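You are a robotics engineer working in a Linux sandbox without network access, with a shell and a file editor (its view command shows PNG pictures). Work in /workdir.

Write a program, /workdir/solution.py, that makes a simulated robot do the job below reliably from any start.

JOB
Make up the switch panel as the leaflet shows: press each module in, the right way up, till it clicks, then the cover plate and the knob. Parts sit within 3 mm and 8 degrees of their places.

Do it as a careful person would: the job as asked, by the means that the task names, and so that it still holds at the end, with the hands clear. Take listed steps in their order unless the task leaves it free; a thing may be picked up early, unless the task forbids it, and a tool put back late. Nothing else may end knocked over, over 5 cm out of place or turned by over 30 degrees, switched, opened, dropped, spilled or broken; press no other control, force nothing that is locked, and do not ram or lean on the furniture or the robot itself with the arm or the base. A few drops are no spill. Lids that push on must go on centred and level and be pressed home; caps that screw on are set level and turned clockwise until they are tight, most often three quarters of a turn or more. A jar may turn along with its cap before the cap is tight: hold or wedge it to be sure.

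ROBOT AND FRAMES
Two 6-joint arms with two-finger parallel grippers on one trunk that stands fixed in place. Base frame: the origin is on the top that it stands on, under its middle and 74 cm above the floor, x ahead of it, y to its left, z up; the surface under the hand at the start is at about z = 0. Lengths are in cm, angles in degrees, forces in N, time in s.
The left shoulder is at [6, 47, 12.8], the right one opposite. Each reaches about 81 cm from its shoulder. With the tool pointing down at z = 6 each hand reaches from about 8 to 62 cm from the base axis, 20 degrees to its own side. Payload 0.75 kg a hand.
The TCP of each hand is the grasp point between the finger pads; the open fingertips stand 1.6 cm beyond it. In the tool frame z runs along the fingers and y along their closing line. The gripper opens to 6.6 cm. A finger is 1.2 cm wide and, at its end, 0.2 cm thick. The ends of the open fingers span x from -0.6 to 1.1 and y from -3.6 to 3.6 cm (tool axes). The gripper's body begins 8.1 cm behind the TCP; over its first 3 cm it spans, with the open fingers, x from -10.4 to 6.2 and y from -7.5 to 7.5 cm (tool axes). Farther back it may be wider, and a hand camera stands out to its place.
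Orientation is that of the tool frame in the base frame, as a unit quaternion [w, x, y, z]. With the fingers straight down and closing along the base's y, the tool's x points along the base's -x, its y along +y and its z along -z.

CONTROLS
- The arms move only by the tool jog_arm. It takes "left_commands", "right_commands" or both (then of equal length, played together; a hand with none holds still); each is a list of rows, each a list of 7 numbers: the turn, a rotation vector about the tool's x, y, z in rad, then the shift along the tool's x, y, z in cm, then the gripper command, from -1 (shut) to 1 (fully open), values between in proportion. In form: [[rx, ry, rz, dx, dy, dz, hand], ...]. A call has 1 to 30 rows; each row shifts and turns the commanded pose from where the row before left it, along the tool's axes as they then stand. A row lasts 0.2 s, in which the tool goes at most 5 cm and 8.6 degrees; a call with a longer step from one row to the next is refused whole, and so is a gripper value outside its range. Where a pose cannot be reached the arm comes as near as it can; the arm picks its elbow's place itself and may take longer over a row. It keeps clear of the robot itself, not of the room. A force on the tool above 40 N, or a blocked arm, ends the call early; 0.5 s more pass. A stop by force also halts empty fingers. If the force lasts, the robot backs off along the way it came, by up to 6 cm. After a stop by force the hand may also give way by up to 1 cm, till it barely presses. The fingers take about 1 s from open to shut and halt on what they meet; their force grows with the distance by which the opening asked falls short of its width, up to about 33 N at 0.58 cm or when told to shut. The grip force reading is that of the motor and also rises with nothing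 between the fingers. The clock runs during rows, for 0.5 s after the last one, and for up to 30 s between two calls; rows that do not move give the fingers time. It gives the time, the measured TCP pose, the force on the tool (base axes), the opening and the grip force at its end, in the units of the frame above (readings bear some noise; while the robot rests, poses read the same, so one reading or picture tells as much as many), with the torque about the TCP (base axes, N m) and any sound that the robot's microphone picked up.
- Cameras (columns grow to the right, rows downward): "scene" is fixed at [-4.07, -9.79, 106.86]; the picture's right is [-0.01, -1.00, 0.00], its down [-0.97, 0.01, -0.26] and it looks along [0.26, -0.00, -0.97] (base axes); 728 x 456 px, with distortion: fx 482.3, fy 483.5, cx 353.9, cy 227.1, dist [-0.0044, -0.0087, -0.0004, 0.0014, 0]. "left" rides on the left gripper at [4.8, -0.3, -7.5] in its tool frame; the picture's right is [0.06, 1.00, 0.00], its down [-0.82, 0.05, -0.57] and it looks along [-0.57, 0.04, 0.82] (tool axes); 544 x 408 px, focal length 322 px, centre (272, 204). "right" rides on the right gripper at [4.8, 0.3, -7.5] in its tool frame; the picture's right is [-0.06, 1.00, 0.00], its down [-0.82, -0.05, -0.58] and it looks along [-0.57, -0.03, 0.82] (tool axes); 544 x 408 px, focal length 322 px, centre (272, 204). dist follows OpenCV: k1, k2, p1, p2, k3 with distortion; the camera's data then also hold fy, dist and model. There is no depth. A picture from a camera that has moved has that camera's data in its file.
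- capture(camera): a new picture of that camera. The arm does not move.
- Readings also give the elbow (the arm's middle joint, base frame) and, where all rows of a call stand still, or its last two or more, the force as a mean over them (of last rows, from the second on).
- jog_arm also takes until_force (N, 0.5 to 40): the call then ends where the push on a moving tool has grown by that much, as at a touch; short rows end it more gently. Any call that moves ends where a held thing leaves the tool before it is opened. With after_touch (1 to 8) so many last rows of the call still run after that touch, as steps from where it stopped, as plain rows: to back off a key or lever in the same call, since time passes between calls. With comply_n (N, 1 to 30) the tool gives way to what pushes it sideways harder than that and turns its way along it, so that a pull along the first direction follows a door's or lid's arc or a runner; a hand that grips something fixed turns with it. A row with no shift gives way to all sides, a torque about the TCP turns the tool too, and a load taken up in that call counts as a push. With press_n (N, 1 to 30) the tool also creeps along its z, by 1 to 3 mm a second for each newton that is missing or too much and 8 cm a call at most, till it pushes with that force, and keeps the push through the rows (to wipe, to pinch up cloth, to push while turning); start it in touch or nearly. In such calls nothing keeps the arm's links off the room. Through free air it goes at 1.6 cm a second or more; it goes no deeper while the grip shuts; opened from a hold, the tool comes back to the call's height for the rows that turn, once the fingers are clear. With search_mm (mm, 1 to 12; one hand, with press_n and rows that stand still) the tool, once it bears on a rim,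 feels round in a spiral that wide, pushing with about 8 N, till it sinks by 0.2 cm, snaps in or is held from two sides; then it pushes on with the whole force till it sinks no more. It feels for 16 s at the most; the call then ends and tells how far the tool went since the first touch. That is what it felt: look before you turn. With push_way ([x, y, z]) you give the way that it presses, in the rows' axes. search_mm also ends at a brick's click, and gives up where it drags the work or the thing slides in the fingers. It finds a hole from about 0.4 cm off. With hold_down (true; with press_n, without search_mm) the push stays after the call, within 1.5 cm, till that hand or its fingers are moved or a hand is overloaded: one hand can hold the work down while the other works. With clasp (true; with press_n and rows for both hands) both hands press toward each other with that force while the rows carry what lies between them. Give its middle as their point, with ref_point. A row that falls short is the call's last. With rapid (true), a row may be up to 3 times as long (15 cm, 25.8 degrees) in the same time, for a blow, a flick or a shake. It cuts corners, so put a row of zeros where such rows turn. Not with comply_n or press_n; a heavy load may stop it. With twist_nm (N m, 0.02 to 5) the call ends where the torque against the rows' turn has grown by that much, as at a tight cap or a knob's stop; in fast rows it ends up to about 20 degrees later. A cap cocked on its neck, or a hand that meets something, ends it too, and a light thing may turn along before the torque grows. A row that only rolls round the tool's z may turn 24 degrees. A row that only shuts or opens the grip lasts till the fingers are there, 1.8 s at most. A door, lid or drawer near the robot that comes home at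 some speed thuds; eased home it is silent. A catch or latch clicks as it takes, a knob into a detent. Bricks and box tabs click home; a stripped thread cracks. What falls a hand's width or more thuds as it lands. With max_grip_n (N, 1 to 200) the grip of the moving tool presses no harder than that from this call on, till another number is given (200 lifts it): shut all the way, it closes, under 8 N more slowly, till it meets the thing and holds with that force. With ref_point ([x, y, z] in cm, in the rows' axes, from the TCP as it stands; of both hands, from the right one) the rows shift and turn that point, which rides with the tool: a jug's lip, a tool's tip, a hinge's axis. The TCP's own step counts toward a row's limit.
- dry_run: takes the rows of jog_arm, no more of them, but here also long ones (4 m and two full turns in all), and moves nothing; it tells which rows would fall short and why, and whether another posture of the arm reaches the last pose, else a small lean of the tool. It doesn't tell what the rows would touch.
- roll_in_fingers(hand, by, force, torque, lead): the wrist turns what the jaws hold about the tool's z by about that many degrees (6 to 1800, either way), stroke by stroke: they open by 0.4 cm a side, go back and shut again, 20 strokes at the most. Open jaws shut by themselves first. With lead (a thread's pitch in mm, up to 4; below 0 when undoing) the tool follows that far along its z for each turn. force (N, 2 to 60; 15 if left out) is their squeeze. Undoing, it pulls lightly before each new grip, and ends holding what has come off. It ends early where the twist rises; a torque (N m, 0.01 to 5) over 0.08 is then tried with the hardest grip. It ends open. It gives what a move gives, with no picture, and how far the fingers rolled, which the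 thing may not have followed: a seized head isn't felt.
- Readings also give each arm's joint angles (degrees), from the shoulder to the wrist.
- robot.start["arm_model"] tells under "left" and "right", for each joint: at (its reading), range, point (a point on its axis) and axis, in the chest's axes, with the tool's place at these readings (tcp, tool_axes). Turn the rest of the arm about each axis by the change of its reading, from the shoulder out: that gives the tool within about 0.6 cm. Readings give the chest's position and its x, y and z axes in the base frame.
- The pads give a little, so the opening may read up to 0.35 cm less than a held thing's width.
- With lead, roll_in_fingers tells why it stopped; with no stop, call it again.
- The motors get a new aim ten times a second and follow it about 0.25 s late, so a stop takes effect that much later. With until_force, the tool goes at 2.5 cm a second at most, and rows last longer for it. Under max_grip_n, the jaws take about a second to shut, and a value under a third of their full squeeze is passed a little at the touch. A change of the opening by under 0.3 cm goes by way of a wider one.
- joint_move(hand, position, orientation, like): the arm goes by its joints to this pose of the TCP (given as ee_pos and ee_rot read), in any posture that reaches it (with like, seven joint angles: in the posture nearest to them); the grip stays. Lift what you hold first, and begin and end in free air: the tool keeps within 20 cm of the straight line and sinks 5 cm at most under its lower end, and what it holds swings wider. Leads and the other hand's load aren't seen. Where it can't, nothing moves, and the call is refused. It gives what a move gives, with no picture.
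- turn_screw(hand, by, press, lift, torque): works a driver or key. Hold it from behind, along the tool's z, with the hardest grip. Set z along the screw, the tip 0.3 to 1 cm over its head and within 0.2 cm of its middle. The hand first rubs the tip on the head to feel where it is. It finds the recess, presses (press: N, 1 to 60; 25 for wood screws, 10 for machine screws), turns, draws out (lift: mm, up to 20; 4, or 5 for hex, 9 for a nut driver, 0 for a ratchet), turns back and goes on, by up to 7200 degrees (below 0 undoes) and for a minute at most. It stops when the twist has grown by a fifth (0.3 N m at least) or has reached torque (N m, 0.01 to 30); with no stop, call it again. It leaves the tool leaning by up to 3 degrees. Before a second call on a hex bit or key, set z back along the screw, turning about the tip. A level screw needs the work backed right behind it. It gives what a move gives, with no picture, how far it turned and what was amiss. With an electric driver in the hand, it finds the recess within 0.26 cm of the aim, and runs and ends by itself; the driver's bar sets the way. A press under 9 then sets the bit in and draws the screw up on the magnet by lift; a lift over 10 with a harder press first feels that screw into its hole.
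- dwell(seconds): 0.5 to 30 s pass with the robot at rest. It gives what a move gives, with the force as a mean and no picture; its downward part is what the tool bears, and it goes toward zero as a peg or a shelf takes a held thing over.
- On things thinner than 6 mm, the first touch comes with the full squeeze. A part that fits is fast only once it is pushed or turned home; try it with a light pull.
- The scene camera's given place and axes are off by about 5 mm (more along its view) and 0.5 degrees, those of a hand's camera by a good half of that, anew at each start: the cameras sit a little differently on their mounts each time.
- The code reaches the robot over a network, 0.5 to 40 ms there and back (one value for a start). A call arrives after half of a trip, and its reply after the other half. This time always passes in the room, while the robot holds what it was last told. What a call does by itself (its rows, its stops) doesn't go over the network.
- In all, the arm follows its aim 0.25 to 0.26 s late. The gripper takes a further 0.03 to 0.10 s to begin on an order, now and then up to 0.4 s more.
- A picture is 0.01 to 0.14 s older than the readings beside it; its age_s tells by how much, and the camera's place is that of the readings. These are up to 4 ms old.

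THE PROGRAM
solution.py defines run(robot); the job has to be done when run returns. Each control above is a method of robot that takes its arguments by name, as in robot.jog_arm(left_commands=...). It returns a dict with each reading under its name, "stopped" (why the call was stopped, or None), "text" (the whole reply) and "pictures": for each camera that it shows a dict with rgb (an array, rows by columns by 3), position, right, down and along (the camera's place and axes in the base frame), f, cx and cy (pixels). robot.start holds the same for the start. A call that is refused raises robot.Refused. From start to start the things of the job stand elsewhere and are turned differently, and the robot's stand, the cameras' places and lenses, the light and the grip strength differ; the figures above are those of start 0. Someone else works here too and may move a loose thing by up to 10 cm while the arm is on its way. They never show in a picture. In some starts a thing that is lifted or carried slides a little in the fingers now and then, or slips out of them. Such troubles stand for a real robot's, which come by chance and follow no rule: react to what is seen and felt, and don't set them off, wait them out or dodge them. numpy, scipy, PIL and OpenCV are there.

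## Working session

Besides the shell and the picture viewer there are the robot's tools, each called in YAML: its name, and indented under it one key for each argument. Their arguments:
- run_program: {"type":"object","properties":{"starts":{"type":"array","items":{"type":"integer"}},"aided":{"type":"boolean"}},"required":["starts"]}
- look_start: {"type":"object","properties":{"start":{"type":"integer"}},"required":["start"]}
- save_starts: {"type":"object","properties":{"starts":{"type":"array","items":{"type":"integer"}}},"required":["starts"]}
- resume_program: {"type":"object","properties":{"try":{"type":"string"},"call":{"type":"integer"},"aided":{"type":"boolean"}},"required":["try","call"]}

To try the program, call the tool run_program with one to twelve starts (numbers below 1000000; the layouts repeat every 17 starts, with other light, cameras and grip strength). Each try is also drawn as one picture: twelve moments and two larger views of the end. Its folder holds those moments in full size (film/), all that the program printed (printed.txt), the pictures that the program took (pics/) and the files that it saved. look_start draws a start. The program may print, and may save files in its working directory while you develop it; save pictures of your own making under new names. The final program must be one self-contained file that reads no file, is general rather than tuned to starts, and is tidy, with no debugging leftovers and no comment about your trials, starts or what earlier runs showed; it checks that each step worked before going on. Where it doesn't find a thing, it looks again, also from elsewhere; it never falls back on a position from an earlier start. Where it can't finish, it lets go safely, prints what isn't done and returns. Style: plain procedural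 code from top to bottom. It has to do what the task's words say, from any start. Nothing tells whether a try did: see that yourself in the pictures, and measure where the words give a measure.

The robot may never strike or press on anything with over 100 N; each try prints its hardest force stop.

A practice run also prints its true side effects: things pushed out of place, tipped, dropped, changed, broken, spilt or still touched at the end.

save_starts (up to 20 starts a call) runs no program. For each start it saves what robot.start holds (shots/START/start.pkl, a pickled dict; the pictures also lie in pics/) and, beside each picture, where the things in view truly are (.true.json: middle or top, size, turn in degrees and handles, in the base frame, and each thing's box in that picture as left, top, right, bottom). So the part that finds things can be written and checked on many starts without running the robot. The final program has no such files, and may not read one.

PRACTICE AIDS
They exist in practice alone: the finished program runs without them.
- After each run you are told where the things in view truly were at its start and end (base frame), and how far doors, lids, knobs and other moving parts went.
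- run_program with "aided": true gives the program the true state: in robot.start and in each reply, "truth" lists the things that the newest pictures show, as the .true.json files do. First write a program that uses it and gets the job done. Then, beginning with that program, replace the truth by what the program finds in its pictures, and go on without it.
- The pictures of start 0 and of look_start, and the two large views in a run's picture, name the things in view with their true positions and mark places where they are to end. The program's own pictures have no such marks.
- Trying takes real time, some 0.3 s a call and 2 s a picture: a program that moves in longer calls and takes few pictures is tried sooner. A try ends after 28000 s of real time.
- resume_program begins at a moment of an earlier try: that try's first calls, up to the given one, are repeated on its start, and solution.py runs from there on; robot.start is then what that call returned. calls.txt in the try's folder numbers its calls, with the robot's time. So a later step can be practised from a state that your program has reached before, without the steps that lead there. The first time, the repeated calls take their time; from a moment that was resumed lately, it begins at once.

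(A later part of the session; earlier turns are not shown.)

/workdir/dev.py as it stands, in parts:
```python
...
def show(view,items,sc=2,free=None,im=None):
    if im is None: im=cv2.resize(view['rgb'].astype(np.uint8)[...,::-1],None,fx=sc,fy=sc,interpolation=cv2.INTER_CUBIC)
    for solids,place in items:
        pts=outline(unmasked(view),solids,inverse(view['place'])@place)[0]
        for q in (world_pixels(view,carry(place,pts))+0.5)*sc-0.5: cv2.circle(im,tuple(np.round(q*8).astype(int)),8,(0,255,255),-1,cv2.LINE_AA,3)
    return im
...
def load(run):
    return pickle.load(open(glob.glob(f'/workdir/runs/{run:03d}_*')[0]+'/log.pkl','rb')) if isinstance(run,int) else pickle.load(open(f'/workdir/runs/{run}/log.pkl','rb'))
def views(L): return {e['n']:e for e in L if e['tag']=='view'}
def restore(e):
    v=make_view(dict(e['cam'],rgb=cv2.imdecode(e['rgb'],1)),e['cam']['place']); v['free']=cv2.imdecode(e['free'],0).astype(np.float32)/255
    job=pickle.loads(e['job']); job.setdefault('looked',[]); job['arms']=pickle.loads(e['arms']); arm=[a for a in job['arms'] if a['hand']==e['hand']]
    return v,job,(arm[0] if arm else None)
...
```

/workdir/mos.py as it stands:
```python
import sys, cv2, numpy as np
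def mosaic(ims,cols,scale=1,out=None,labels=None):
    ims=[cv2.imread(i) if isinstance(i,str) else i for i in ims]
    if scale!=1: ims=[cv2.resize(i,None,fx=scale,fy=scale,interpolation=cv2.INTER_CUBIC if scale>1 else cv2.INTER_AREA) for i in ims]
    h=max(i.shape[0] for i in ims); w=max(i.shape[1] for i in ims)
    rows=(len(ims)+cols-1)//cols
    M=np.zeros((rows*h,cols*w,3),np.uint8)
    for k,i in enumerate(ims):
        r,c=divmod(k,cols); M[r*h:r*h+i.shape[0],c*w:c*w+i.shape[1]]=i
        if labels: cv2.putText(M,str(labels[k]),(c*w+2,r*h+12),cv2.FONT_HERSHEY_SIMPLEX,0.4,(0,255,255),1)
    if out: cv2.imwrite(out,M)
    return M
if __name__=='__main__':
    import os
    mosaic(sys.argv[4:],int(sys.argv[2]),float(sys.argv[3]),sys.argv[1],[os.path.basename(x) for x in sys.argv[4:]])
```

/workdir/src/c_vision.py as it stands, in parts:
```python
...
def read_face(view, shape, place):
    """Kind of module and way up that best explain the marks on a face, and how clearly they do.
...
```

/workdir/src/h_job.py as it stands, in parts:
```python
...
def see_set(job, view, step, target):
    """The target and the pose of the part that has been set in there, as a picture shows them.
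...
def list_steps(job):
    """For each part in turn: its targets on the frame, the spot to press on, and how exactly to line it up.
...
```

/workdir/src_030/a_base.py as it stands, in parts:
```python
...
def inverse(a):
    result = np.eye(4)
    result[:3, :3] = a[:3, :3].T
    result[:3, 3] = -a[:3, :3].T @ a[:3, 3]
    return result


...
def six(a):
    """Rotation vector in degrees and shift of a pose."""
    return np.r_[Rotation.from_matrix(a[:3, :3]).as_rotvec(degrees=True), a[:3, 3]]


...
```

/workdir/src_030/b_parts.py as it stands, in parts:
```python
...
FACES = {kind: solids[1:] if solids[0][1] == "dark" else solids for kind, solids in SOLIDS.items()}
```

```bash
cd /workdir && cat src/c_vision.py
```

```text
# ---------------------------------------------------------------- pictures


def given_place(picture):
    left, _, right = np.linalg.svd(np.stack([picture["right"], picture["down"], picture["along"]], 1))
    place = moved(*picture["position"])
    place[:3, :3] = left @ right
    return place


def pixels(view, points):
    """Where points given in the camera's frame show in its picture."""
    depth = np.maximum(points[..., 2], 0.3)
    x, y = points[..., 0] / depth, points[..., 1] / depth
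    if "dist" in view:
        k1, k2, p1, p2, k3 = view["dist"]
        r = np.minimum(x * x + y * y, 2.0)
        gain = 1 + r * (k1 + r * (k2 + r * k3))
        x, y = x * gain + 2 * p1 * x * y + p2 * (r + 2 * x * x), y * gain + p1 * (r + 2 * y * y) + 2 * p2 * x * y
    return np.stack([view["f"] * x + view["cx"] - 0.5, view.get("fy", view["f"]) * y + view["cy"] - 0.5], -1)


def world_pixels(view, points):
    return pixels(view, carry(inverse(view["place"]), points))


def sample(image, at):
    return cv2.remap(image, at[..., 0].astype(np.float32), at[..., 1].astype(np.float32), cv2.INTER_LINEAR)


def fill_hull(image, at, value):
    hull = cv2.convexHull(np.clip(at, -4000, 4000).astype(np.float32))
    cv2.fillConvexPoly(image, np.round(hull * 8).astype(np.int32), value, cv2.LINE_8, 3)


def soft_step(value, width):
    return 0.5 + 0.5 * np.tanh(value / (2 * width))


def make_view(picture, place):
    """A picture with its camera's place and, for each pixel, its likeness to table, light, dark and warm."""
    view = {key: picture[key] for key in ("f", "fy", "cx", "cy", "dist") if key in picture}
    rgb = np.asarray(picture["rgb"], np.float32)
    smooth = cv2.GaussianBlur(rgb, (0, 0), 0.9) + 4
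    teal = np.log((smooth[..., 1] + smooth[..., 2]) / (2 * smooth[..., 0]))
    light = np.log(smooth[..., 1])
    lit = smooth[..., 1] > 45
    table = lit & (abs(teal - np.percentile(teal[lit], 95)) < 0.1)
    teal -= np.median(teal[table])
    light -= np.median(light[table])
    is_table, is_warm, is_light = soft_step(teal + 0.14, 0.025), soft_step(-teal - 0.55, 0.05), soft_step(light + 0.12, 0.07)
    neutral = (1 - is_table) * (1 - is_warm)
    view.update(place=place, rgb=rgb, free=np.ones(rgb.shape[:2], np.float32),
                smooth=cv2.GaussianBlur(rgb, (0, 0), 0.7),
                classes=np.dstack([is_table, neutral * is_light, neutral * (1 - is_light), is_warm]).astype(np.float32))
    return view


def masked(view, hulls, margin):
    """The view with the given convex bodies of the world struck off its map of usable pixels."""
    free = np.ones_like(view["free"])
    for points in hulls:
        local = carry(inverse(view["place"]), points)
        ahead, behind = local[local[:, 2] > 2, None], local[None, local[:, 2] <= 2]
        cuts = ahead + (behind - ahead) * (ahead[..., 2:] - 2) / (ahead[..., 2:] - behind[..., 2:])
        if len(ahead):
            fill_hull(free, pixels(view, np.vstack([ahead[:, 0], cuts.reshape(-1, 3)])), 0)
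    return dict(view, free=cv2.erode(free, np.ones((2 * margin + 1, 2 * margin + 1))) * view["free"])


def unmasked(view):
    return dict(view, free=np.ones_like(view["free"]))


def patched(view, older):
    """The view with its unusable pixels filled in from an older picture of the same fixed camera."""
    filled = {key: np.where(view["free"][..., None] > 0, view[key], older[key]) for key in ("rgb", "smooth", "classes")}
    return dict(view, free=np.maximum(view["free"], older["free"]), **filled)


def layers(solids, local):
    """Solids from the farthest to the nearest, for a part posed in the camera's frame; boxes show their faces too."""
    eye, result = inverse(local)[:3, 3], []
    for points, paint in solids if eye[2] > max(points[:, 2].max() for points, _ in solids[:2]) else solids[::-1]:
        result.append((points, paint))
        for axis, sign in itertools.product(range(3 * paint.endswith("box")), (-1, 1)):
            along = sign * points[:, axis]
            if sign * eye[axis] - along.max() > 0.12 * norm(eye):
                result.append((points[along > along.max() - 0.1] + 0.02 * sign * np.eye(3)[axis], f"{paint} {axis}"))
    return result


def inside(polygon, at):
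    sides = np.roll(polygon, -1, 0) - polygon
    offsets = at[:, None] - polygon[None]
    return (sides[:, 0] * offsets[..., 1] - sides[:, 1] * offsets[..., 0] >= 0).all(1)


def outline(view, solids, local):
    """Points on a part's visible outlines and their normals in the picture, which point to the lighter side.

    Also tells for each point how much an edge counts that gets darker that way instead, and the points' spacing.
    """
    drawn = []
    for points, paint in layers(solids, local):
        at = pixels(view, carry(local, points))
        order = cv2.convexHull(at.astype(np.float32), returnPoints=False).ravel()
        drawn.append((points[order], at[order], paint))
    corners, owners = np.vstack([d[0] for d in drawn]), np.repeat(range(len(drawn)), [len(d[0]) for d in drawn])
    sides = np.vstack([np.roll(d[0], -1, 0) - d[0] for d in drawn])
    spans = np.vstack([np.roll(d[1], -1, 0) - d[1] for d in drawn])
    lengths = np.linalg.norm(spans, axis=1)
    spacing = np.clip(lengths.sum() / 150, 2, 6)
    counts = np.clip(lengths / spacing, 1, 60).astype(int) * (lengths >= 1)
    side = np.repeat(range(len(counts)), counts)
    shares = (np.arange(len(side)) - np.repeat(np.cumsum(counts) - counts, counts) + 0.5) / counts[side]
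    points, owners = corners[side] + shares[:, None] * sides[side], owners[side]
    normals = spans[side, ::-1] * (1, -1) / lengths[side, None]
    in_camera = carry(local, points)
    at = pixels(view, in_camera)
    shades = np.array([SHADE[paint] for _, _, paint in drawn] + [SHADE[None]])
    within, beyond = np.full(len(at), -1), np.full(len(at), -1)
    for index, (_, polygon, _) in enumerate(drawn):
        if len(polygon) > 2:
            within[inside(polygon, at - 0.3 * normals)] = index
            beyond[inside(polygon, at + 0.6 * normals)] = index
    step = shades[beyond] - shades[owners]
    keep = (within <= owners) & (step != 0) & (in_camera[:, 2] > 1)
    if len(at):
        keep &= sample(view["free"], at[None])[0] > 0.99
    doubt = np.where(abs(step) < 0.09, 1, np.where(beyond >= 0, 0, 0.5))
    return points[keep], normals[keep] * np.sign(step[keep, None]), doubt[keep], spacing


def nearest_edges(view, at, normals, doubt, reach):
    """Offset along each normal to the best edge nearby, and whether there is one."""
    steps = np.arange(-reach - 1.5, reach + 1.6, 0.5)
    across = np.stack([-normals[:, 1], normals[:, 0]], 1)
    line = at[:, None] + steps[None, :, None] * normals[:, None]
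    profile = sum(sample(view["smooth"], line + side * across[:, None]) for side in (-1.5, 0, 1.5)) / 3
    rise = np.linalg.norm(profile[:, 2:] ** 2 - profile[:, :-2] ** 2, axis=2)
    change = np.log((profile[:, 2:] + 20) / (profile[:, :-2] + 20))
    contrast = np.sqrt(np.mean(change ** 2, 2))
    trust = np.where(change.sum(2) > 0, 1, doubt[:, None])
    steps = steps[1:-1]
    peaks = (rise[:, 1:-1] >= rise[:, :-2]) & (rise[:, 1:-1] >= rise[:, 2:])
    merit = peaks * np.sqrt(np.minimum(contrast, 0.25) * trust)[:, 1:-1] * np.exp(-0.5 * (steps[1:-1] / reach) ** 2)
    rows, best = np.arange(len(at)), merit.argmax(1) + 1
    before, peak, after = rise[rows, best - 1], rise[rows, best], rise[rows, best + 1]
    offsets = steps[best] + 0.25 * np.clip((before - after) / np.minimum(before - 2 * peak + after, -1e-6), -1, 1)
    return offsets, (merit.max(1) > 0) & (contrast[rows, best] > 0.028)


def best_shift(view, solids, starts, reach):
    """Of the given poses, each slid about in the picture by up to reach pixels, the one that lies best on edges."""
    smooth = cv2.GaussianBlur(np.log(view["smooth"][..., :2].mean(2) + 20), (0, 0), 1.6)
    slope = np.dstack([cv2.Sobel(smooth, cv2.CV_32F, 1, 0), cv2.Sobel(smooth, cv2.CV_32F, 0, 1)]) / 8
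    slope *= (view["free"] / (np.linalg.norm(slope, axis=2) + 0.015))[..., None]
    half = reach // 2
    slope = np.pad(slope[::2, ::2], ((half + 1, half + 1), (half + 1, half + 1), (0, 0)))
    best_score, best = -np.inf, starts[0]
    for start in starts:
        local = inverse(view["place"]) @ start
        points, normals, doubt, _ = outline(unmasked(view), solids, local)
        score = np.zeros((2 * half + 1, 2 * half + 1))
        for (u, v), normal, weight in zip(np.round(pixels(view, carry(local, points)) / 2).astype(int) + 1, normals, doubt):
            rise = slope[v:v + 2 * half + 1, u:u + 2 * half + 1] @ normal
            score += np.maximum(rise, -weight * rise)
        score /= np.sqrt(len(points) + 1)
        if score.max() > best_score:
            v, u = np.unravel_index(score.argmax(), score.shape)
            turn = np.degrees(np.array([(half - v) * 1.86, (u - half) * 1.8, 0]) / view["f"])
            best_score, best = score.max(), view["place"] @ pose(turn) @ local
    return best


def fit_edges(view, solids, expected, pivot, slack, start=None, reaches=(8, 6, 4, 3, 2)):
    """Pose of a part that lays its outlines on the picture's edges.

    The part may turn and shift from its expected pose by about slack, along the axes of the pose pivot.
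    Also tells the share of outline that found an edge, and its support, which grows with the outline's length too.
    """
    to_camera, on_pivot = inverse(view["place"]) @ pivot, inverse(pivot) @ expected
    values = np.zeros(6) if start is None else six(inverse(pivot) @ start @ inverse(on_pivot))
    prior = np.diag(1 / np.asarray(slack, float) ** 2)

    def local(v):
        return to_camera @ pose(v[:3], v[3:]) @ on_pivot

    for reach in reaches:
        points, normals, doubt, spacing = outline(view, solids, local(values))
        if len(points) < 12:
            return {"place": expected, "share": 0.0, "support": 0.0}
        at = pixels(view, carry(local(values), points))
        offsets, found = nearest_edges(view, at, normals, doubt, reach)
        targets = at + offsets[:, None] * normals
        slopes = np.stack([((pixels(view, carry(local(values + step), points)) - at) * normals).sum(1) * 1e3
                           for step in np.eye(6) * 1e-3], 1)
        for _ in range(4):
            miss = ((targets - pixels(view, carry(local(values), points))) * normals).sum(1)
            weights = found / (1 + (miss / (0.25 * reach)) ** 2) / (0.5 * reach) ** 2
            values = values + np.linalg.solve(slopes.T @ (slopes * weights[:, None]) + prior,
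                                              slopes.T @ (weights * miss) - prior @ values)
    share = float(np.mean(found & (abs(miss) < 1.2)))
    length = len(points) * spacing * norm(local(values)[:3, 3]) / view["f"]
    return {"place": view["place"] @ local(values), "share": share, "support": length * (share - 0.35)}


def best_of(fits, measure="support"):
    return max(fits, key=lambda fit: fit[measure])


def close_up(view, centre, scale, size):
    """A made-up camera at the view's place that looks straight at a point, with the map of its pixels."""
    eye = view["place"][:3, 3]
    along = (centre - eye) / norm(centre - eye)
    right = np.cross(view["place"][:3, 1], along)
    right /= norm(right)
    place = moved(*eye)
    place[:3, :3] = np.stack([right, np.cross(along, right), along], 1)
    camera = {"place": place, "f": scale * norm(centre - eye), "cx": size / 2, "cy": size / 2}
    u, v = np.meshgrid(*2 * [(np.arange(size) + 0.5 - size / 2) / camera["f"]])
    return camera, world_pixels(view, carry(place, 50 * np.dstack([u, v, np.ones_like(u)])))


def paint_part(camera, solids, place, image, colours):
    local = inverse(camera["place"]) @ place
    for points, paint in layers(solids, local):
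        fill_hull(image, pixels(camera, carry(local, points)), colours[paint])
    return image


# ---------------------------------------------------------------- finding the loose parts

MATCH = {"white": (-1, 1, -0.2, 0.8), "dark": (-0.5, -0.3, 0.8, -0.8), "black": (-0.8, 0.4, 0.9, -0.8),
         "knob": (-0.6, 1, 0.5, -1), "ribs": (-0.5, 0.4, 0.8, -1)}
HALO = (0, -1, -0.35, -0.3)
FAMILY = {"blank": ("blank", "plain", "red", "amber"), "socket": WIDE, "charger": ("charger",), "knob": ("knob",)}
SIDES = {shape: (turned(y=87), turned(y=-87), turned(x=77), turned(x=-77)) for shape in FAMILY} | {"knob": (turned(y=90),)}


def shape_of(kind):
    return next((shape for shape, kinds in FAMILY.items() if kind in kinds), kind)


def middle(kind):
    return np.array([0, 0, {"knob": 0.8, "cover": 0.4}.get(kind, 1.7)])


def resting(kind, attitude, x, y, floor=0.0):
    """Pose of a part in this attitude that rests on the floor with its middle over x, y."""
    place = attitude @ moved(*-middle(kind))
    lowest = min(carry(place, points)[:, 2].min() for points, _ in SOLIDS[kind][:2])
    return moved(x, y, floor - lowest) @ place


def upright(place):
    return place[2, 2] > 0.9


def attitudes(shape, lying):
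    """The turns in which a shape looks different, as it stands or else as it lies on a side or on its face."""
    span = {"knob": 1, "socket": 90}.get(shape, 180)
    if not lying:
        return [turned(z=yaw) for yaw in range(0, span, 10)]
    over = [turned(z=yaw) @ turned(x=180) for yaw in range(0, span, 10) if shape != "knob"]
    sides = SIDES[shape][::4 if shape == "socket" else 2]
    return over + [turned(z=yaw) @ side for side in sides for yaw in range(0, 180 if shape == "knob" else 360, 10)]


def match_shape(view, spot, shape, turns):
    """The pose of a shape, resting near a spot in one of the given turns, that explains most of the picture."""
    scale, size, slide = 6, 84, 13
    camera, lookup = close_up(view, spot + (0, 0, 1.7), scale, size)
    seen = sample(view["free"], lookup)
    classes = sample(view["classes"], lookup) * seen[..., None]
    best = None
    for turn in turns:
        place = resting(shape, turn, *spot)
        colours = MATCH if upright(turn) else dict(MATCH, dark=MATCH["black"])
        weights = paint_part(camera, SOLIDS[shape][:2], place, np.zeros((size, size, 4), np.float32), colours)
        body = (weights[..., 0] < 0).astype(np.uint8)
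        weights[cv2.dilate(body, np.ones((7, 7))) > cv2.dilate(body, np.ones((3, 3)))] = HALO
        inner = np.s_[slide:-slide, slide:-slide]
        scores = cv2.matchTemplate(classes, weights[inner], cv2.TM_CCORR)
        if best is None or scores.max() > best[0]:
            v, u = np.unravel_index(scores.argmax(), scores.shape)
            ideal = weights[inner].max(2)
            shown = float((ideal * seen[v:v + len(ideal), u:u + len(ideal)]).sum())
            best = (float(scores.max()), place, u - slide, v - slide, shown, shown / float(ideal.sum()))
    score, place, u, v, shown, share = best
    centre, eye = carry(place, middle(shape)), camera["place"][:3, 3]
    ray = centre - eye + camera["place"][:3, :3] @ (u / scale, v / scale, 0)
    shift = eye + ray * (centre[2] - eye[2]) / ray[2] - centre
    return {"kind": shape, "place": moved(*shift) @ place, "score": score / scale ** 2,
            "match": score / max(shown, 1.0), "shown": share}


def read_face(view, shape, place):
    """Kind of module and way up that best explain the marks on a face, and how clearly they do.

    Glare can make black look white, so from near only the marks tell the charger from the other narrow modules.
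    """
    scale, size = 16, 112
    centre = carry(place, (0, 0, FACE_HEIGHT))
    camera, lookup = close_up(view, centre, scale, size)
    pixel = scale * norm(centre - view["place"][:3, 3]) / view["f"]
    blur = np.hypot(1.0, 0.9 * pixel)
    seen = np.log(cv2.GaussianBlur(sample(view["rgb"], lookup), (0, 0), 1.0) + 8)
    border = 0.2 + 0.8 * pixel / scale
    face = np.zeros((size, size), np.float32)
    fill_hull(face, world_pixels(camera, carry(place, slab(half_width(shape) - border, 2.25 - border, FACE_HEIGHT + 0.1))), 1)
    v, u = np.nonzero(face * sample(view["free"], lookup) > 0.99)
    if len(u) < 60 or camera["place"][:3, 2] @ place[:3, 2] > -0.3:
        return shape, place, 0.0
    u0, v0 = (u - size / 2) / size, (v - size / 2) / size
    trend = np.linalg.qr(np.stack([np.ones(len(u)), u0, v0, u0 * u0, u0 * v0, v0 * v0], 1))[0]

    def detail(values):
        level = values.mean(1, keepdims=True)
        colour = values - level
        return np.c_[level - trend @ (trend.T @ level), colour - colour.mean(0)].ravel()

    seen = detail(seen[v, u])
    costs = []
    kinds = FAMILY["blank"] + FAMILY["charger"] if shape != "socket" and pixel < 0.1 * scale else FAMILY[shape]
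    for kind, yaw in itertools.product(kinds, (0, 90, 180, 270)):
        if yaw in (90, 270) and kind not in WIDE or yaw == 180 and kind in ("blank", "amber"):
            continue
        drawn = np.full((size, size, 3), TINT[SOLIDS[kind][1][1]], np.float32)
        paint_part(camera, SOLIDS[kind][1:], place @ turned(z=yaw), drawn, TINT)
        drawn = detail(np.log(cv2.GaussianBlur(drawn, (0, 0), blur) + 0.04)[v, u])
        gain = np.clip(drawn @ seen / (drawn @ drawn + 1e-9), 0.35, 1.3)
        costs.append((float(np.sum((seen - gain * drawn) ** 2)), kind, yaw))
    costs.sort()
    return costs[0][1], place @ turned(z=costs[0][2]), (costs[1][0] / costs[0][0] - 1) * (len(u) > 0.85 * face.sum())


def place_of(part):
    return carry(part["place"], middle(part["kind"]))


def propped(view, part):
    """The part, drawn toward the camera if it would else be sunk into the table."""
    sunk = max(0, -0.2 - carry(part["place"], np.vstack(BODIES[part["kind"]]))[:, 2].min())
    ray = view["place"][:3, 3] - place_of(part)
    return dict(part, place=moved(*ray * sunk / ray[2]) @ part["place"])


def refine_part(view, table, part):
    """Fit a roughly placed part to the picture's edges and read which kind it is.

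    Its blur tells how little the picture is to be trusted: the size of a pixel there, or more if the part is
    partly hidden, fits badly or has no clear face.
    """
    pixel = norm(place_of(part) - view["place"][:3, 3]) / view["f"]
    reaches = [max(2, reach * min(1, 0.045 / pixel)) for reach in (8, 5, 3, 2)]
    tilt, clear = 0.4 if upright(part["place"]) else 6, 1.0
    for again in (False, True):
        if again and part["kind"] != "knob":
            part["kind"], part["place"], clear = read_face(view, shape_of(part["kind"]), part["place"])
        part.update(fit_edges(table, SOLIDS[part["kind"]], part["place"], moved(*place_of(part)),
                              (tilt, tilt, 10, 0.5, 0.5, 0.15), reaches=reaches))
    part["blur"] = pixel * (1 if part["shown"] > 0.97 and clear > 0.05 else 3) * (1 if upright(part["place"]) else 1.5)
    part["blur"] *= np.clip(0.85 / (part["share"] + 0.01), 1, 1.5) ** 6
    part["merit"] = part["score"] * part["share"] ** 2 * (1 if upright(part["place"]) else 0.8)
    return propped(view, part)


def examine(view, table, spot, upset):
    """The part near a spot, or None. After an upset it may also lie on a side or on its face."""
    found = []
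    for lying in (False, True):
        rough = [match_shape(table, spot, shape, attitudes(shape, lying)) for shape in FAMILY]
        rough = [part for part in rough if part["match"] > 0.3 and part["shown"] > (0.9 if lying else 0.45)]
        found += [refine_part(view, table, part) for part in rough if part["score"] > 0.65 * best_of(rough, "score")["score"]]
        best = best_of(found, "merit") if found else None
        if not upset or best and (best["shown"] < 0.8 or best["share"] > 0.85 and best["match"] > 0.6):
            break
    return best if best and best["share"] > 0.6 else None


def track(view, part, reach):
    """A known part with its pose fitted to a new picture, or None if it doesn't show near there."""
    kind, centre = part["kind"], moved(*place_of(part))
    tilt = 0.3 if part["place"][2, 2] > 0.999 else 4
    starts = [centre @ pose((0, 0, yaw), (0, 0, z)) @ inverse(centre) @ part["place"]
              for yaw in (-4, -2, 0, 2, 4) for z in ((-1.6, 0, 1.6) if kind == "cover" else (0,))]
    solids = SOLIDS[kind] if kind == "cover" else creased(SOLIDS[kind])
    solids = faceted(kind) if "searched" in part and part["place"][2, 2] < 0.98 else solids
    fit = fit_edges(view, solids, best_shift(view, solids, starts, reach), centre,
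                    (tilt, tilt, 3, 0.3, 0.3, 0.2) if kind != "knob" or tilt > 1 else (tilt, tilt, 0.01, 0.3, 0.3, 0.06))
    trace("track", kind, fit["share"], gap(fit["place"], part["place"]))
    return propped(view, dict(part, **fit)) if fit["share"] > 0.52 else None


def table_grid(step, z):
    x, y = np.meshgrid(np.arange(-10, 64, step), np.arange(-64, 64, step))
    return np.dstack([x, y, np.full(x.shape, z)])


def find_parts(view, table, upset):
    """All loose parts that a picture shows; table is the same view with all but the bare table masked."""
    grid = table_grid(0.25, 2.2)
    local = carry(inverse(view["place"]), grid)
    classes = sample(view["classes"] * table["free"][..., None], pixels(view, local))
    classes *= ((local[..., 2] > 1) & (np.linalg.norm(local, axis=2) < (170 if "dist" in view else 40)))[..., None]
    heap, around = cv2.GaussianBlur(classes @ (0, 1, 0.7, 1), (0, 0), 4), cv2.blur(classes, (41, 41))
    peaks = (heap == cv2.dilate(heap, np.ones((17, 17)))) & (heap > 0.16) & (around[..., 0] > 0.35 * around.sum(2))
    parts = [examine(view, table, spot * (1, 1, 0), upset) for spot in grid[peaks]]
    kept = []
    for part in sorted(filter(None, parts), key=lambda p: -p["merit"]):
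        if all(norm(place_of(part) - place_of(other)) > 2.2 for other in kept):
            kept.append(part)
    return kept


# ---------------------------------------------------------------- finding the frame, the cover plate and the leaflet


def match_plate(view, z, weigh, yaws):
    """Score and pose on a level plane where a plate's template matches best."""
    step = 0.4
    grid = table_grid(step, z)
    classes = sample(view["classes"] * view["free"][..., None], world_pixels(view, grid))
    x, y = np.meshgrid(*2 * [np.arange(-38, 39) * step])
    best = (-np.inf, None)
    for yaw in yaws:
        local = carry(turned(z=-yaw), np.dstack([x, y, 0 * x]))
        weights = weigh(abs(local[..., 0]), abs(local[..., 1])).astype(np.float32)
        scores = cv2.matchTemplate(classes, weights, cv2.TM_CCORR) / weights.max(2).sum()
        if scores.max() > best[0]:
            row, column = np.unravel_index(scores.argmax(), scores.shape)
            best = (float(scores.max()), moved(*grid[row + 38, column + 38]) @ turned(z=yaw))
    return best


def frame_weights(x, y):
    top = (x < FRAME_HALF[0]) & (y < FRAME_HALF[1])
    slots = (x < 9) & (abs(y - ROW_Y) < 1.9)
    around = ~top & (x < FRAME_HALF[0] + 2) & (y < FRAME_HALF[1] + 2)
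    return (np.multiply.outer(top & ~slots, (-1, 1, 0, -1)) + np.multiply.outer(slots, (-1.5, 0.3, 0.6, -1))
            + np.multiply.outer(around, (0.5, -1, -0.3, 1)))


def cover_weights(x, y):
    whole = (x < 10.4) & (y < 7.8)
    windows = (x < 9.05) & (abs(y - ROW_Y) < 2.3)
    around = ~whole & (x < 11.6) & (y < 9)
    return np.multiply.outer(whole & ~windows, (-1, 1, -1, -1)) + np.multiply.outer(windows | around, (0.5, -1, 0, 0.5))


def find_leaflet(view, frame):
    """Pose of the middle of the leaflet's front foot."""
    face = [(x, 0.364 * z, z) for x in np.arange(-20.25, 21, 1.5) for z in (0.8, 3)]
    face += [(x, 0.364 * z, z) for x in (-20.2, 20.2) for z in np.arange(1, 12.0)]
    around = [(x, -1.0, 0) for x in np.arange(-20.25, 21, 1.5)]
    around += [(x, 0.364 * z, z) for x in (-21.8, 21.8) for z in np.arange(1, 8.0)]
    offsets = np.stack(np.meshgrid(np.arange(-16, 16, 0.6), np.arange(-25, 25, 0.6), [0.0]), -1).reshape(-1, 1, 3)
    offsets = offsets + (frame[0, 3] + 24, frame[1, 3], 0)
    light = (view["classes"][..., 1] - view["classes"][..., 0]) * view["free"]
    best = (-np.inf, None)
    for yaw in range(-120, -59, 2):
        values = sample(light, world_pixels(view, offsets + carry(turned(z=yaw), face + around)))
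        scores = (values[:, :len(face)].mean(1) - values[:, len(face):].mean(1)) / 2
        if scores.max() > best[0]:
            best = (float(scores.max()), moved(*offsets[scores.argmax(), 0]) @ turned(z=yaw))
    return best[1]
```

```bash
cd /workdir && cat > t80.py <<'EOF'
exec(open("dev.py").read())
L=load("037_start228"); V=views(L)
v,job,arm=restore(V[145])
print(job["sounds"])
steps=list_steps(job); step=steps[2]
goal,place=see_set(job,v,step,step["targets"][0])
print(read_face(v,"blank",place)[::2], six(inverse(place)@read_face(v,"blank",place)[1]))
for t in V[145]["truth"]: 
    if 'plain' in t['name'] or 'switch' in t['name']: print(t['name'],t.get('centre'),t.get('yaw'),t.get('tilt'))
im=show(v,[(FACES['plain'],place)],2)
v2,_,_=restore(V[130])
mosaic([im,show(v2,[],2)],2,1.0,'v/a.png')
EOF
python3 t80.py
```

```text
[]
panel 0.97 [ 0.08  0.03 -0.1   0.01  0.01  0.01]
home 0.79 [-0.12  0.17  1.26  0.06 -0.03  0.07]
('blank', np.float64(0.14920191009520423)) [0. 0. 0. 0. 0. 0.]
plain rocker module [31.2, -4.4, 4.8] -90.0 1
plain rocker module [31.2, -2.1, 4.8] -90.0 1
plain rocker module [28.6, 25.1, 1.7] 47.0 0
plain rocker module [31.2, -6.6, 4.9] -90.0 4
```

View /workdir/v/a.png

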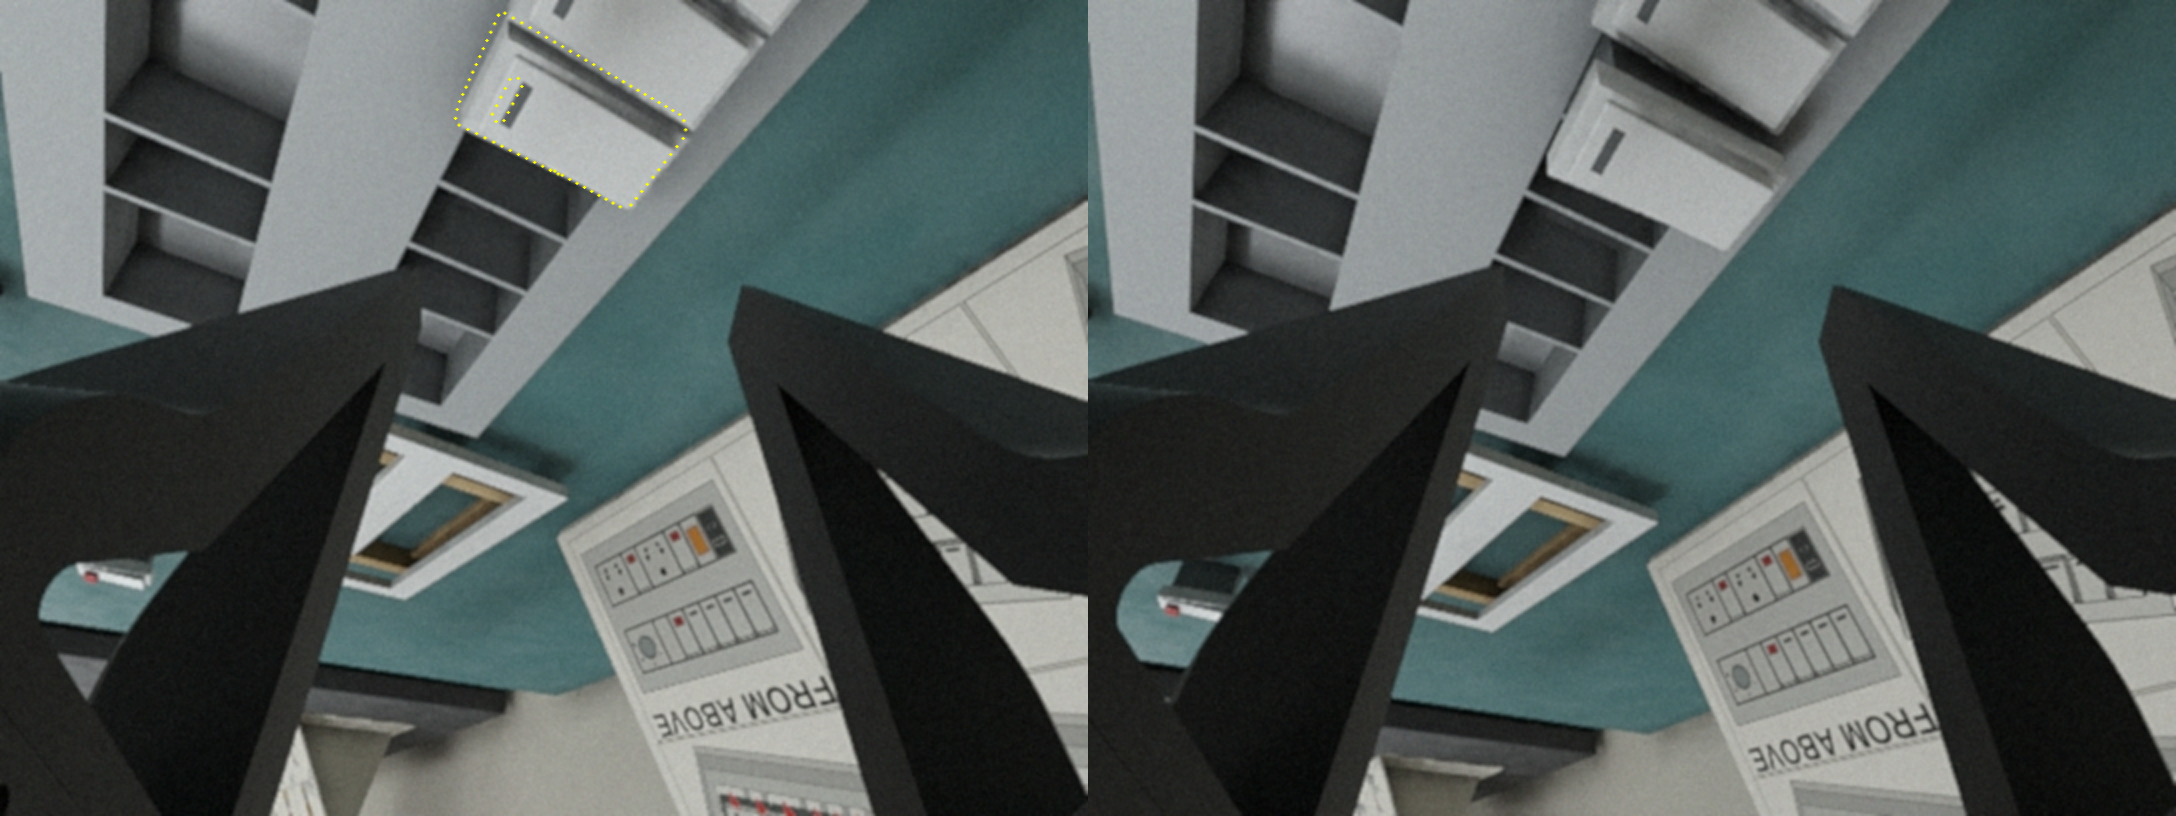

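```bash
cd /workdir && cat src/e_room.py src/g_plan.py
```

```text
# ---------------------------------------------------------------- keeping clear of things

CARRY_HEIGHT = 13.5
RISE = 3.5


def block(x, y, z):
    return np.array(list(itertools.product(x, y, z)), float)


def column(radius, low, high, x=0.0, y=0.0):
    return np.vstack([disc(radius, low, x, y, 12), disc(radius, high, x, y, 12)])


def fingers(width):
    """Both fingers as convex bodies in the tool's frame, as far back as the hand's camera sees them."""
    one = np.vstack([block((-0.2, 0.75), (0, 0.2), (1.6,)), block((-2.15, 2.7), (0.25, 2), (-5,)),
                     block((-2.15, 2.7), (0.25, 8), (-5.5,))]) + (0, width / 2, 0)
    return [one, one * (1, -1, 1)]


GRIPPER = [block((-4, 4), (-7.5, 7.5), (-14, -8.1)), block((-10.4, -4), (-4, 4), (-14, -8.1)),
           block((4, 6.8), (-2.6, 2.6), (-12, -6.6)), column(4.5, -24, -14)]
GRIPPER_SKIN = np.vstack([block(np.linspace(low[0], high[0], 4), np.linspace(low[1], high[1], 5), (low[2], high[2]))
                          for low, high in ((body.min(0), body.max(0)) for body in GRIPPER[:3])] + GRIPPER[3:])


def part_hull(kind, place):
    return carry(place, np.vstack(BODIES[kind]))


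def arm_hulls(arm):
    upper, fore, tool = links(arm, arm["q"] + arm["errors"][:6])
    hulls = [carry(upper, np.vstack([column(5, -5, 5), column(5.8, 23, 35, x=5)])), carry(fore, column(4.5, -4, 34))]
    return hulls + [carry(tool, body) for body in GRIPPER + fingers(arm["width"])]


def fixture_hulls(job):
    """The camera mast, the feet of the arms, the leaflet, the cover plate's rest, and the panel on its board."""
    hulls = [np.vstack([disc(2.5, 7), disc(2.5, 58, -17)]), block((-14, -9), (-5.8, 5.8), (55, 61)), column(5.2, 0, 5),
             column(3.4, 0, 11)]
    for y in (-47, 47):
        hulls += [column(10.2, 0, 1.6, 6, y), column(6.5, 0, 9, 6, y), column(4.5, 0, 17, 6, y),
                  block((-14.5, 6), (y - 5.5, y + 5.5), (0, 7))]
    hulls.append(carry(job["leaflet"], np.vstack([block((-21.5, 21.5), (-0.5, 19.8), (0,)),
                                                  block((-21.5, 21.5), (9, 10.3), (27,))])))
    hulls += [carry(rest, block((-8.5, 8.5), (-8, 8), (0, 0.9))) for rest in job["rests"]]
    hulls.append(carry(job["frame"], block((-12.5, 12.5), (-9.9, 9.9), (-FRAME_TOP, 1.5 - FRAME_TOP))))
    hulls.append(carry(job["frame"], block((-10.4, 10.4), (-7.8, 7.8), (-FRAME_TOP, 0.8 * job["cover_home"]))))
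    return hulls + [part_hull(slot["kind"], job["frame"] @ seat(slot)) for slot in job["slots"] if slot["home"]]


def faces_of(hulls):
    """Faces of the convex bodies round these sets of points, and where each body's faces begin."""
    faces = [np.unique(ConvexHull(hull).equations.round(4), axis=0) for hull in hulls]
    return np.vstack(faces), np.cumsum([0] + [len(f) for f in faces[:-1]])


def obstacles(job, arm=None, but=None):
    """The bodies on the table; with an arm, the other arm too."""
    hulls = fixture_hulls(job)
    hulls += [carry(part["place"], body) for part in without(job["parts"], but) for body in BODIES[part["kind"]]]
    return faces_of(hulls + [hull for other in job["arms"] if arm and other is not arm for hull in arm_hulls(other)])


def distances(bodies, points):
    faces, firsts = bodies
    return np.maximum.reduceat(points @ faces[:, :3].T + faces[:, 3], firsts, axis=1).min(1)


def finger_skin(width):
    back = np.array([0, 0.8, 1.6, 2.6, 4, 6, 8])
    return np.array([(TIP[0] + x * (0.5 + 0.29 * b), side * (width / 2 + y * (0.2 + 0.27 * b)), TIP[2] - b)
                     for b in back for x in (-1, 1) for y in (0, 1) for side in (-1, 1)])


def room_for(arm, bodies, tool, extra):
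    """Least distance from any obstacle of the gripper, the forearm and some more points of the tool's frame."""
    fore = links(arm, angles(arm, tool))[1]
    return min(distances(bodies, carry(tool, GRIPPER_SKIN)).min() - 0.7, distances(bodies, carry(tool, extra)).min(),
               distances(bodies, carry(fore, block((0,), (0,), range(0, 31, 5)))).min() - 5)


def raised(tool, height):
    return moved(z=max(0.0, height - tool[2, 3])) @ tool


def over(tool, height=RISE):
    """Where a low pose (or each of many) is come at from: straight above it, but from farther out near an arm's foot."""
    x, y, closing = tool[..., 0, 3] - 6, tool[..., 1, 3] - 47 * np.sign(tool[..., 1, 3]), tool[..., :3, 1]
    way = np.stack([x, y, 0 * x], -1) * (np.clip((18 - np.hypot(x, y)) / 6, 0, 0.7) / np.hypot(x, y))[..., None]
    result = tool.copy()
    result[..., :3, 3] += height * (way - closing * (way * closing).sum(-1, keepdims=True) + (0, 0, 1))
    return result


def hover(tool):
    """The pose at carrying height that leads to a low pose (or each of many): first over it, then back along the fingers."""
    result = over(tool)
    back = np.maximum(0, CARRY_HEIGHT - result[..., 2:3, 3]) / np.maximum(-result[..., 2:3, 2], 0.3)
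    result[..., :3, 3] -= back * result[..., :3, 2]
    return result


def rise(arm):
    """Take the tool up to carrying height. False if the robot stopped on the way."""
    tool = true_tool(arm)
    if tool[2, 3] > CARRY_HEIGHT - 1.5:
        return True
    path = straight(tool, over(tool), 1.5) + straight(over(tool), hover(tool), 2.5)
    if not can_follow(arm, angles(arm, np.array(path)), 1):
        path = [swung(arm, tool, (CARRY_HEIGHT - tool[2, 3]) * share) for share in eased(8)]
    return follow(arm, path)


def sweep(arm, start, goal):
    """Poses along a move of the joints in step, kept from sinking on the way."""
    q0, q1 = angles(arm, start), angles(arm, goal)
    probes = [links(arm, q)[2] for q in np.linspace(q0, q1, 7)]
    steps = np.array([gap(b, a) for a, b in zip(probes, probes[1:])])
    rows = 6 * max(np.linalg.norm(steps[:, 3:], axis=1).max() / 4.3, np.linalg.norm(steps[:, :3], axis=1).max() / 7.8)
    return [raised(links(arm, q0 + s * (q1 - q0))[2], start[2, 3] + s * (goal[2, 3] - start[2, 3]))
            for s in eased(int(1.36 * rows) + 2)]


def drawn_in(arm, tool, radius, height):
    """The tool at the same swing and roll of the arm, but upright and at another distance and height."""
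    q = angles(arm, tool)
    swing = pose((0, 0, arm["side"] * q[0]), shoulder(arm) * (1, 1, 0))
    return swing @ pose((0, 180, 0), (radius, 0, height)) @ turned(z=arm["side"] * q[5])


def travel(job, arm, goal, opening=None):
    """Bring the tool to a pose at carrying height or above, round whatever is in the way. False if it isn't there."""
    if not rise(arm):
        return False
    if opening is not None:
        arm["opening"] = min(opening, FULL_OPENING)
    if not arm["aim_known"]:
        reset_aim(arm)
    start, bodies = true_tool(arm), obstacles(job, arm)
    extra = finger_skin(arm["width"])
    if arm["held"]:
        extra = np.vstack([extra, part_hull(arm["held"]["kind"], arm["held"]["in_hand"])])
    wanted = min(2.5, room_for(arm, bodies, start, extra), room_for(arm, bodies, goal, extra)) - 0.5
    best = (-np.inf, None)
    detours = [[drawn_in(arm, end, radius, height) for end in (start, goal)]
               for radius, height in ((36, 17), (30, 20), (24, 26))]
    for stops in [[]] + [detour[k] for detour in detours for k in (np.s_[:1], np.s_[1:], np.s_[:])]:
        legs = [sweep(arm, a, b) for a, b in zip([start] + stops, stops + [goal])]
        path = np.array([tool for leg in legs for tool in leg])
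        if not can_follow(arm, angles(arm, path), 2):
            continue
        room = min(room_for(arm, bodies, tool, extra) for tool in path)
        best = max(best, (room, legs), key=lambda option: option[0])
        if room > wanted:
            break
    return best[0] > min(wanted, 0.5) and all(follow(arm, leg) for leg in best[1])


def park(job, arm, swing=0):
    """Draw the hand back to its own side. False if it isn't there."""
    goal = pose((0, 0, arm["side"] * swing), shoulder(arm) * (1, 1, 0)) @ pose((0, 180, 0), (25, 0, 27))
    goal = goal @ turned(z=arm["side"] * np.clip(arm["q"][5], -60, 60))
    return any(norm((goal - true_tool(arm))[:3, 3]) < 4 or travel(job, arm, goal) for _ in range(3))


def go_to(job, arm, goal, opening=None):
    """Travel to a pose once the other arm is out of the way."""
    return all(park(job, other) for other in job["arms"] if other is not arm) and travel(job, arm, goal, opening)

# ---------------------------------------------------------------- choosing a hand, a grip and a way

MOVE_COST = 5.0
NEAR_FOOT = 21.0
PLAY = 1.1


def grip(level, yaw, lean, depth, width, cost=0.0, aside=0.0):
    """A way to hold a part. The fingers close along its y, turned by yaw, and reach by depth past a level of it."""
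    tool = turned(z=yaw) @ moved(aside, 0, level) @ turned(y=180 + lean) @ moved(*-TIP + (0, 0, depth))
    return {"tool": tool, "width": width, "cost": cost + abs(aside)}


def grips(part):
    """All ways to hold a part. A module that is turned to face the camera hides its body, which costs a little."""
    kind = part["kind"]
    if kind == "cover":
        return [grip(0.4, yaw, lean, depth, 2.7, risk, aside) for yaw in (0, 180) for lean in range(-32, 33, 8)
                for depth, risk in ((0.65, 0), (0.1, 4)) for aside in (0, -1.5, 1.5, -3, 3)]
    near_foot = np.hypot(part["place"][0, 3] - 6, abs(part["place"][1, 3]) - 47) < 16
    if kind == "knob":
        leans = range(-48, 49, 8) if upright(part["place"]) else range(-180, 180, 15)
        return [grip(0.8, yaw, lean, depth, 2.36, risk) for yaw in range(0, 360, 10 if near_foot else 30) for lean in leans
                for depth, risk in ((0.5, 0), (0.2, 2))]
    found, across = [], 2 * half_width(kind) - 0.05
    for yaw in (0, 180, 90, 270):
        plate, body, length, cost = (across, across - 0.2, 4.5, 2.5) if yaw % 180 else (4.5, 3.6, across, 0.0)
        for lean in range(-56, 57, 8):
            hiding = 0.04 * max(0, lean)
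            found += [grip(2.62, yaw, lean, depth, plate, cost + hiding + risk) for depth, risk in ((1.4, 0), (0.8, 1), (0.4, 4))]
            found += [grip(2.62, yaw, lean, 0.6, plate, cost + hiding + 2, share * length)
                      for share in (-0.3, -0.15, 0.15, 0.3) if near_foot or "searched" in part]
        if not upright(part["place"]):
            found += [grip(2.62, yaw, side * lean, 0.6, plate, cost + 1) for lean in range(64, 105, 8) for side in (-1, 1)]
            found += [grip(0.9, yaw, lean, 0.8, body, cost) for lean in range(124, 237, 8)]
    return found


def strain(arm, tools):
    """How awkward each pose is for the arm, with the way down to it; infinite where it can't be taken."""
    low, high = angles(arm, tools), angles(arm, hover(tools))
    tilt = np.degrees(np.arccos(np.clip(-tools[..., 2, 2], -1, 1)))
    corners = np.array([(-10.4, 0, -8.1, 1), (6.8, 0, -6.6, 1), (-0.2, 0, 1.6, 1), (0.75, 0, 1.6, 1)])
    over_table = np.all(tools[..., 2, :] @ corners.T > (0.8, 0.8, -0.05, -0.05), axis=-1)
    from_foot = np.linalg.norm((tools[..., :3, 3] - 5 * tools[..., :3, 2] - shoulder(arm))[..., :2], axis=-1)
    from_foot -= 4 * abs(np.sin(np.radians(low[..., 5])))
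    cost = ((tilt / 17) ** 2 + np.maximum(0, 55 - np.minimum(low, high)[..., 2]) / 10 + 6 * abs(tools[..., 2, 1])
            + np.maximum(0, abs(low[..., 5]) - 120) / 40 + np.maximum(0, 35 - low[..., 4]) / 10
            + 2.5 * np.maximum(0, 14.5 - from_foot))
    errors = arm["errors"][:6]
    usable = in_range(low - errors, 2) & in_range(high - errors, 2) & over_table & (tilt < 58) & (abs(tools[..., 2, 1]) < 0.5)
    return np.where(usable, cost, np.inf)


def allowed(arm, tool, opening):
    """Whether the robot, which keeps well clear of its own foot, would take the hand to this pose with a little to spare."""
    outward = (tool[:3, 3] - shoulder(arm)) * (1, 1, 0)
    if norm(outward) > NEAR_FOOT:
        return True
    path = sweep(arm, true_tool(arm), hover(tool))[::-4][::-1]
    path += [moved(*outward * -0.5 / norm(outward)) @ low for low in (over(tool), tool)]
    aims = [q + lead(arm, q, np.zeros(6)) for q in angles(arm, np.array(path)) - arm["errors"][:6]]
    tools = [links(arm, aim)[2] for aim in [arm["aim"]] + aims]
    rows = [row(start, end, min(opening, FULL_OPENING)) for start, end in zip(tools, tools[1:])]
    try:
        text = arm["robot"].dry_run(**{arm["hand"] + "_commands": rows})["text"]
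    except arm["robot"].Refused:
        return True
    return all(int(number) < len(rows) - 1 for number in re.findall(r"\d+", text.split("(")[0]))


def crowding(job, arm, bodies, tool, opening):
    """How near to other things the hand comes there and on the way down; infinite if it touches.

    Poses like those that have failed before cost more.
    """
    skin = finger_skin(opening)
    tips = min(distances(bodies, carry(at, skin)).min() for at in (tool, over(tool, RISE / 2)))
    room = min(room_for(arm, bodies, at, skin[skin[:, 2] < -3]) for at in (tool, over(tool), hover(tool)))
    if min(tips, room) < 0.05 or not allowed(arm, tool, opening):
        return np.inf
    failures = sum(norm(gap(tool, other)[3:]) < 2.5 and norm(gap(tool, other)[:3]) < 20 for other in job["failed"])
    return 8 * max(0, 0.4 - tips) + 2 * max(0, 1.5 - room) + 3 * failures


def free_places(bodies, kind, turns):
    """Poses on clear spots of the table, as near to both arms as may be."""
    spots = block(np.arange(4, 50, 2), np.arange(-36, 37, 2), (0,))
    room = distances(bodies, spots + (0, 0, 1))
    far = np.hypot(spots[:, 0] - 6, abs(spots[:, 1]) + 47) - 1.5 * np.minimum(room, 10)
    chosen = []
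    for spot in spots[np.argsort(far)][room[np.argsort(far)] > 4.6]:
        if len(chosen) < 10 and all(norm(spot - other) > 6 for other in chosen):
            chosen.append(spot)
    rests = [resting(kind, turned(z=yaw) @ turn, 0, 0) for yaw in range(0, 360, 30) for turn in turns]
    return [moved(*spot) @ rest for spot in chosen for rest in rests]


def plan(job, part, goals, holder, by_stages, limit):
    """The first move in the cheapest chain that brings a part to one of the goals; None if all cost over a limit.

    Without goals it is to stand anywhere on the table, upright or so that it rights itself. By stages, it may be put down
    on the way, to be taken by the other hand or in another grip. Room for the hand is checked only for chains that look best.
    A narrow module that is held by its long sides turns in the fingers easily, so it is rather not set in like that.
    """
    kind, bodies = part["kind"], obstacles(job, but=part)
    tips = [turned(x=23), turned(x=-23)] + [turned(y=23), turned(y=-23)] * (kind in WIDE + ("knob",))
    ends = goals or free_places(bodies, kind, [np.eye(4)] + tips)
    turns = [np.eye(4)] if goals else SIDES.get(shape_of(kind), [])
    places = np.array(ends + (free_places(bodies, kind, turns) if by_stages else []) + [part["place"]])
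    options = grips(part)
    tools = places @ np.array([option["tool"] for option in options])[:, None]
    hands = [(arm, option) for arm in job["arms"] for option in options]
    costs = np.vstack([strain(arm, tools) for arm in job["arms"]]) + [[option["cost"] / 2] for _, option in hands]
    checked = set()
    if holder:
        hands.append((holder, {"tool": inverse(part["in_hand"]), "width": part["width"]}))
        costs[:, -1] = np.inf
        costs = np.vstack([costs, np.r_[strain(holder, places[:-1] @ hands[-1][1]["tool"]), 0]])
        checked.add((len(hands) - 1, len(places) - 1))
    leans = np.array([option["tool"][2, 2] for _, option in hands])
    costs[leans > -np.cos(np.radians(36)), :len(goals)] = np.inf
    costs[[option["width"] < 2.3 for _, option in hands], :len(goals)] += 10
    while ends:
        left = np.where(np.arange(len(places)) < len(ends), 50 * (1 - places[:, 2, 2]), np.inf)
        for _ in range(4 if by_stages else 1):
            onward = costs[:, :-1] + left[:-1]
            totals = costs + onward.min(1)[:, None] + MOVE_COST
            left[len(ends):] = totals.min(0)[len(ends):]
        if left[-1] >= limit:
            break
        chain, at = [], len(places) - 1
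        while at >= len(ends):
            hand = int(totals[:, at].argmin())
            chain += [(hand, at), (hand, int(onward[hand].argmin()))]
            at = chain[-1][1]
        if checked.issuperset(chain):
            hand, end = chain[1]
            return {"cost": left[-1], "part": part, "arm": hands[hand][0], "grip": hands[hand][1], "end": places[end],
                    "goal": end if end < len(goals) else None}
        for hand, at in set(chain) - checked:
            arm, option = hands[hand]
            play = 0.6 if at < len(goals) or kind == "cover" else PLAY
            costs[hand, at] += crowding(job, arm, bodies, places[at] @ option["tool"], option["width"] + play)
        checked.update(chain)
    return None


def best_plan(job, parts, goals, holder=None):
    """The cheapest plan for any of these parts, or None."""
    best = None
    for by_stages, part in itertools.product((False, True), parts):
        limit = best["cost"] if best else 80
        if not by_stages or limit > 2 * MOVE_COST + 1 and part["kind"] != "cover":
            best = plan(job, part, goals, holder, by_stages, limit) or best
    return best


def press_pose(job, spot, opening):
    """The arm, and the pose of its tool, that can best press on a spot with the fingertips; None and None if none can."""
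    bodies, options = obstacles(job), []
    for arm in job["arms"]:
        now, (x, y, _) = true_tool(arm), spot - shoulder(arm)
        tools = np.array([now] + [turned(z=np.degrees(np.arctan2(y, x))) @ turned(y=180 - tilt) @ turned(z=roll)
                                  for tilt in range(0, 41, 8) for roll in range(-150, 151, 15)])
        tools[:, :3, 3] = spot + (0, 0, 1) - tools[:, :3, :3] @ TIP
        options += [(cost + norm(gap(tool, now)[:3]) / 50 + norm(gap(tool, now)[3:]) / 15, arm, tool)
                    for cost, tool in zip(strain(arm, tools), tools) if cost < np.inf]
    options.sort(key=lambda option: option[0])
    return next(((arm, tool) for _, arm, tool in options if crowding(job, arm, bodies, tool, opening) < 4), (None, None))
```

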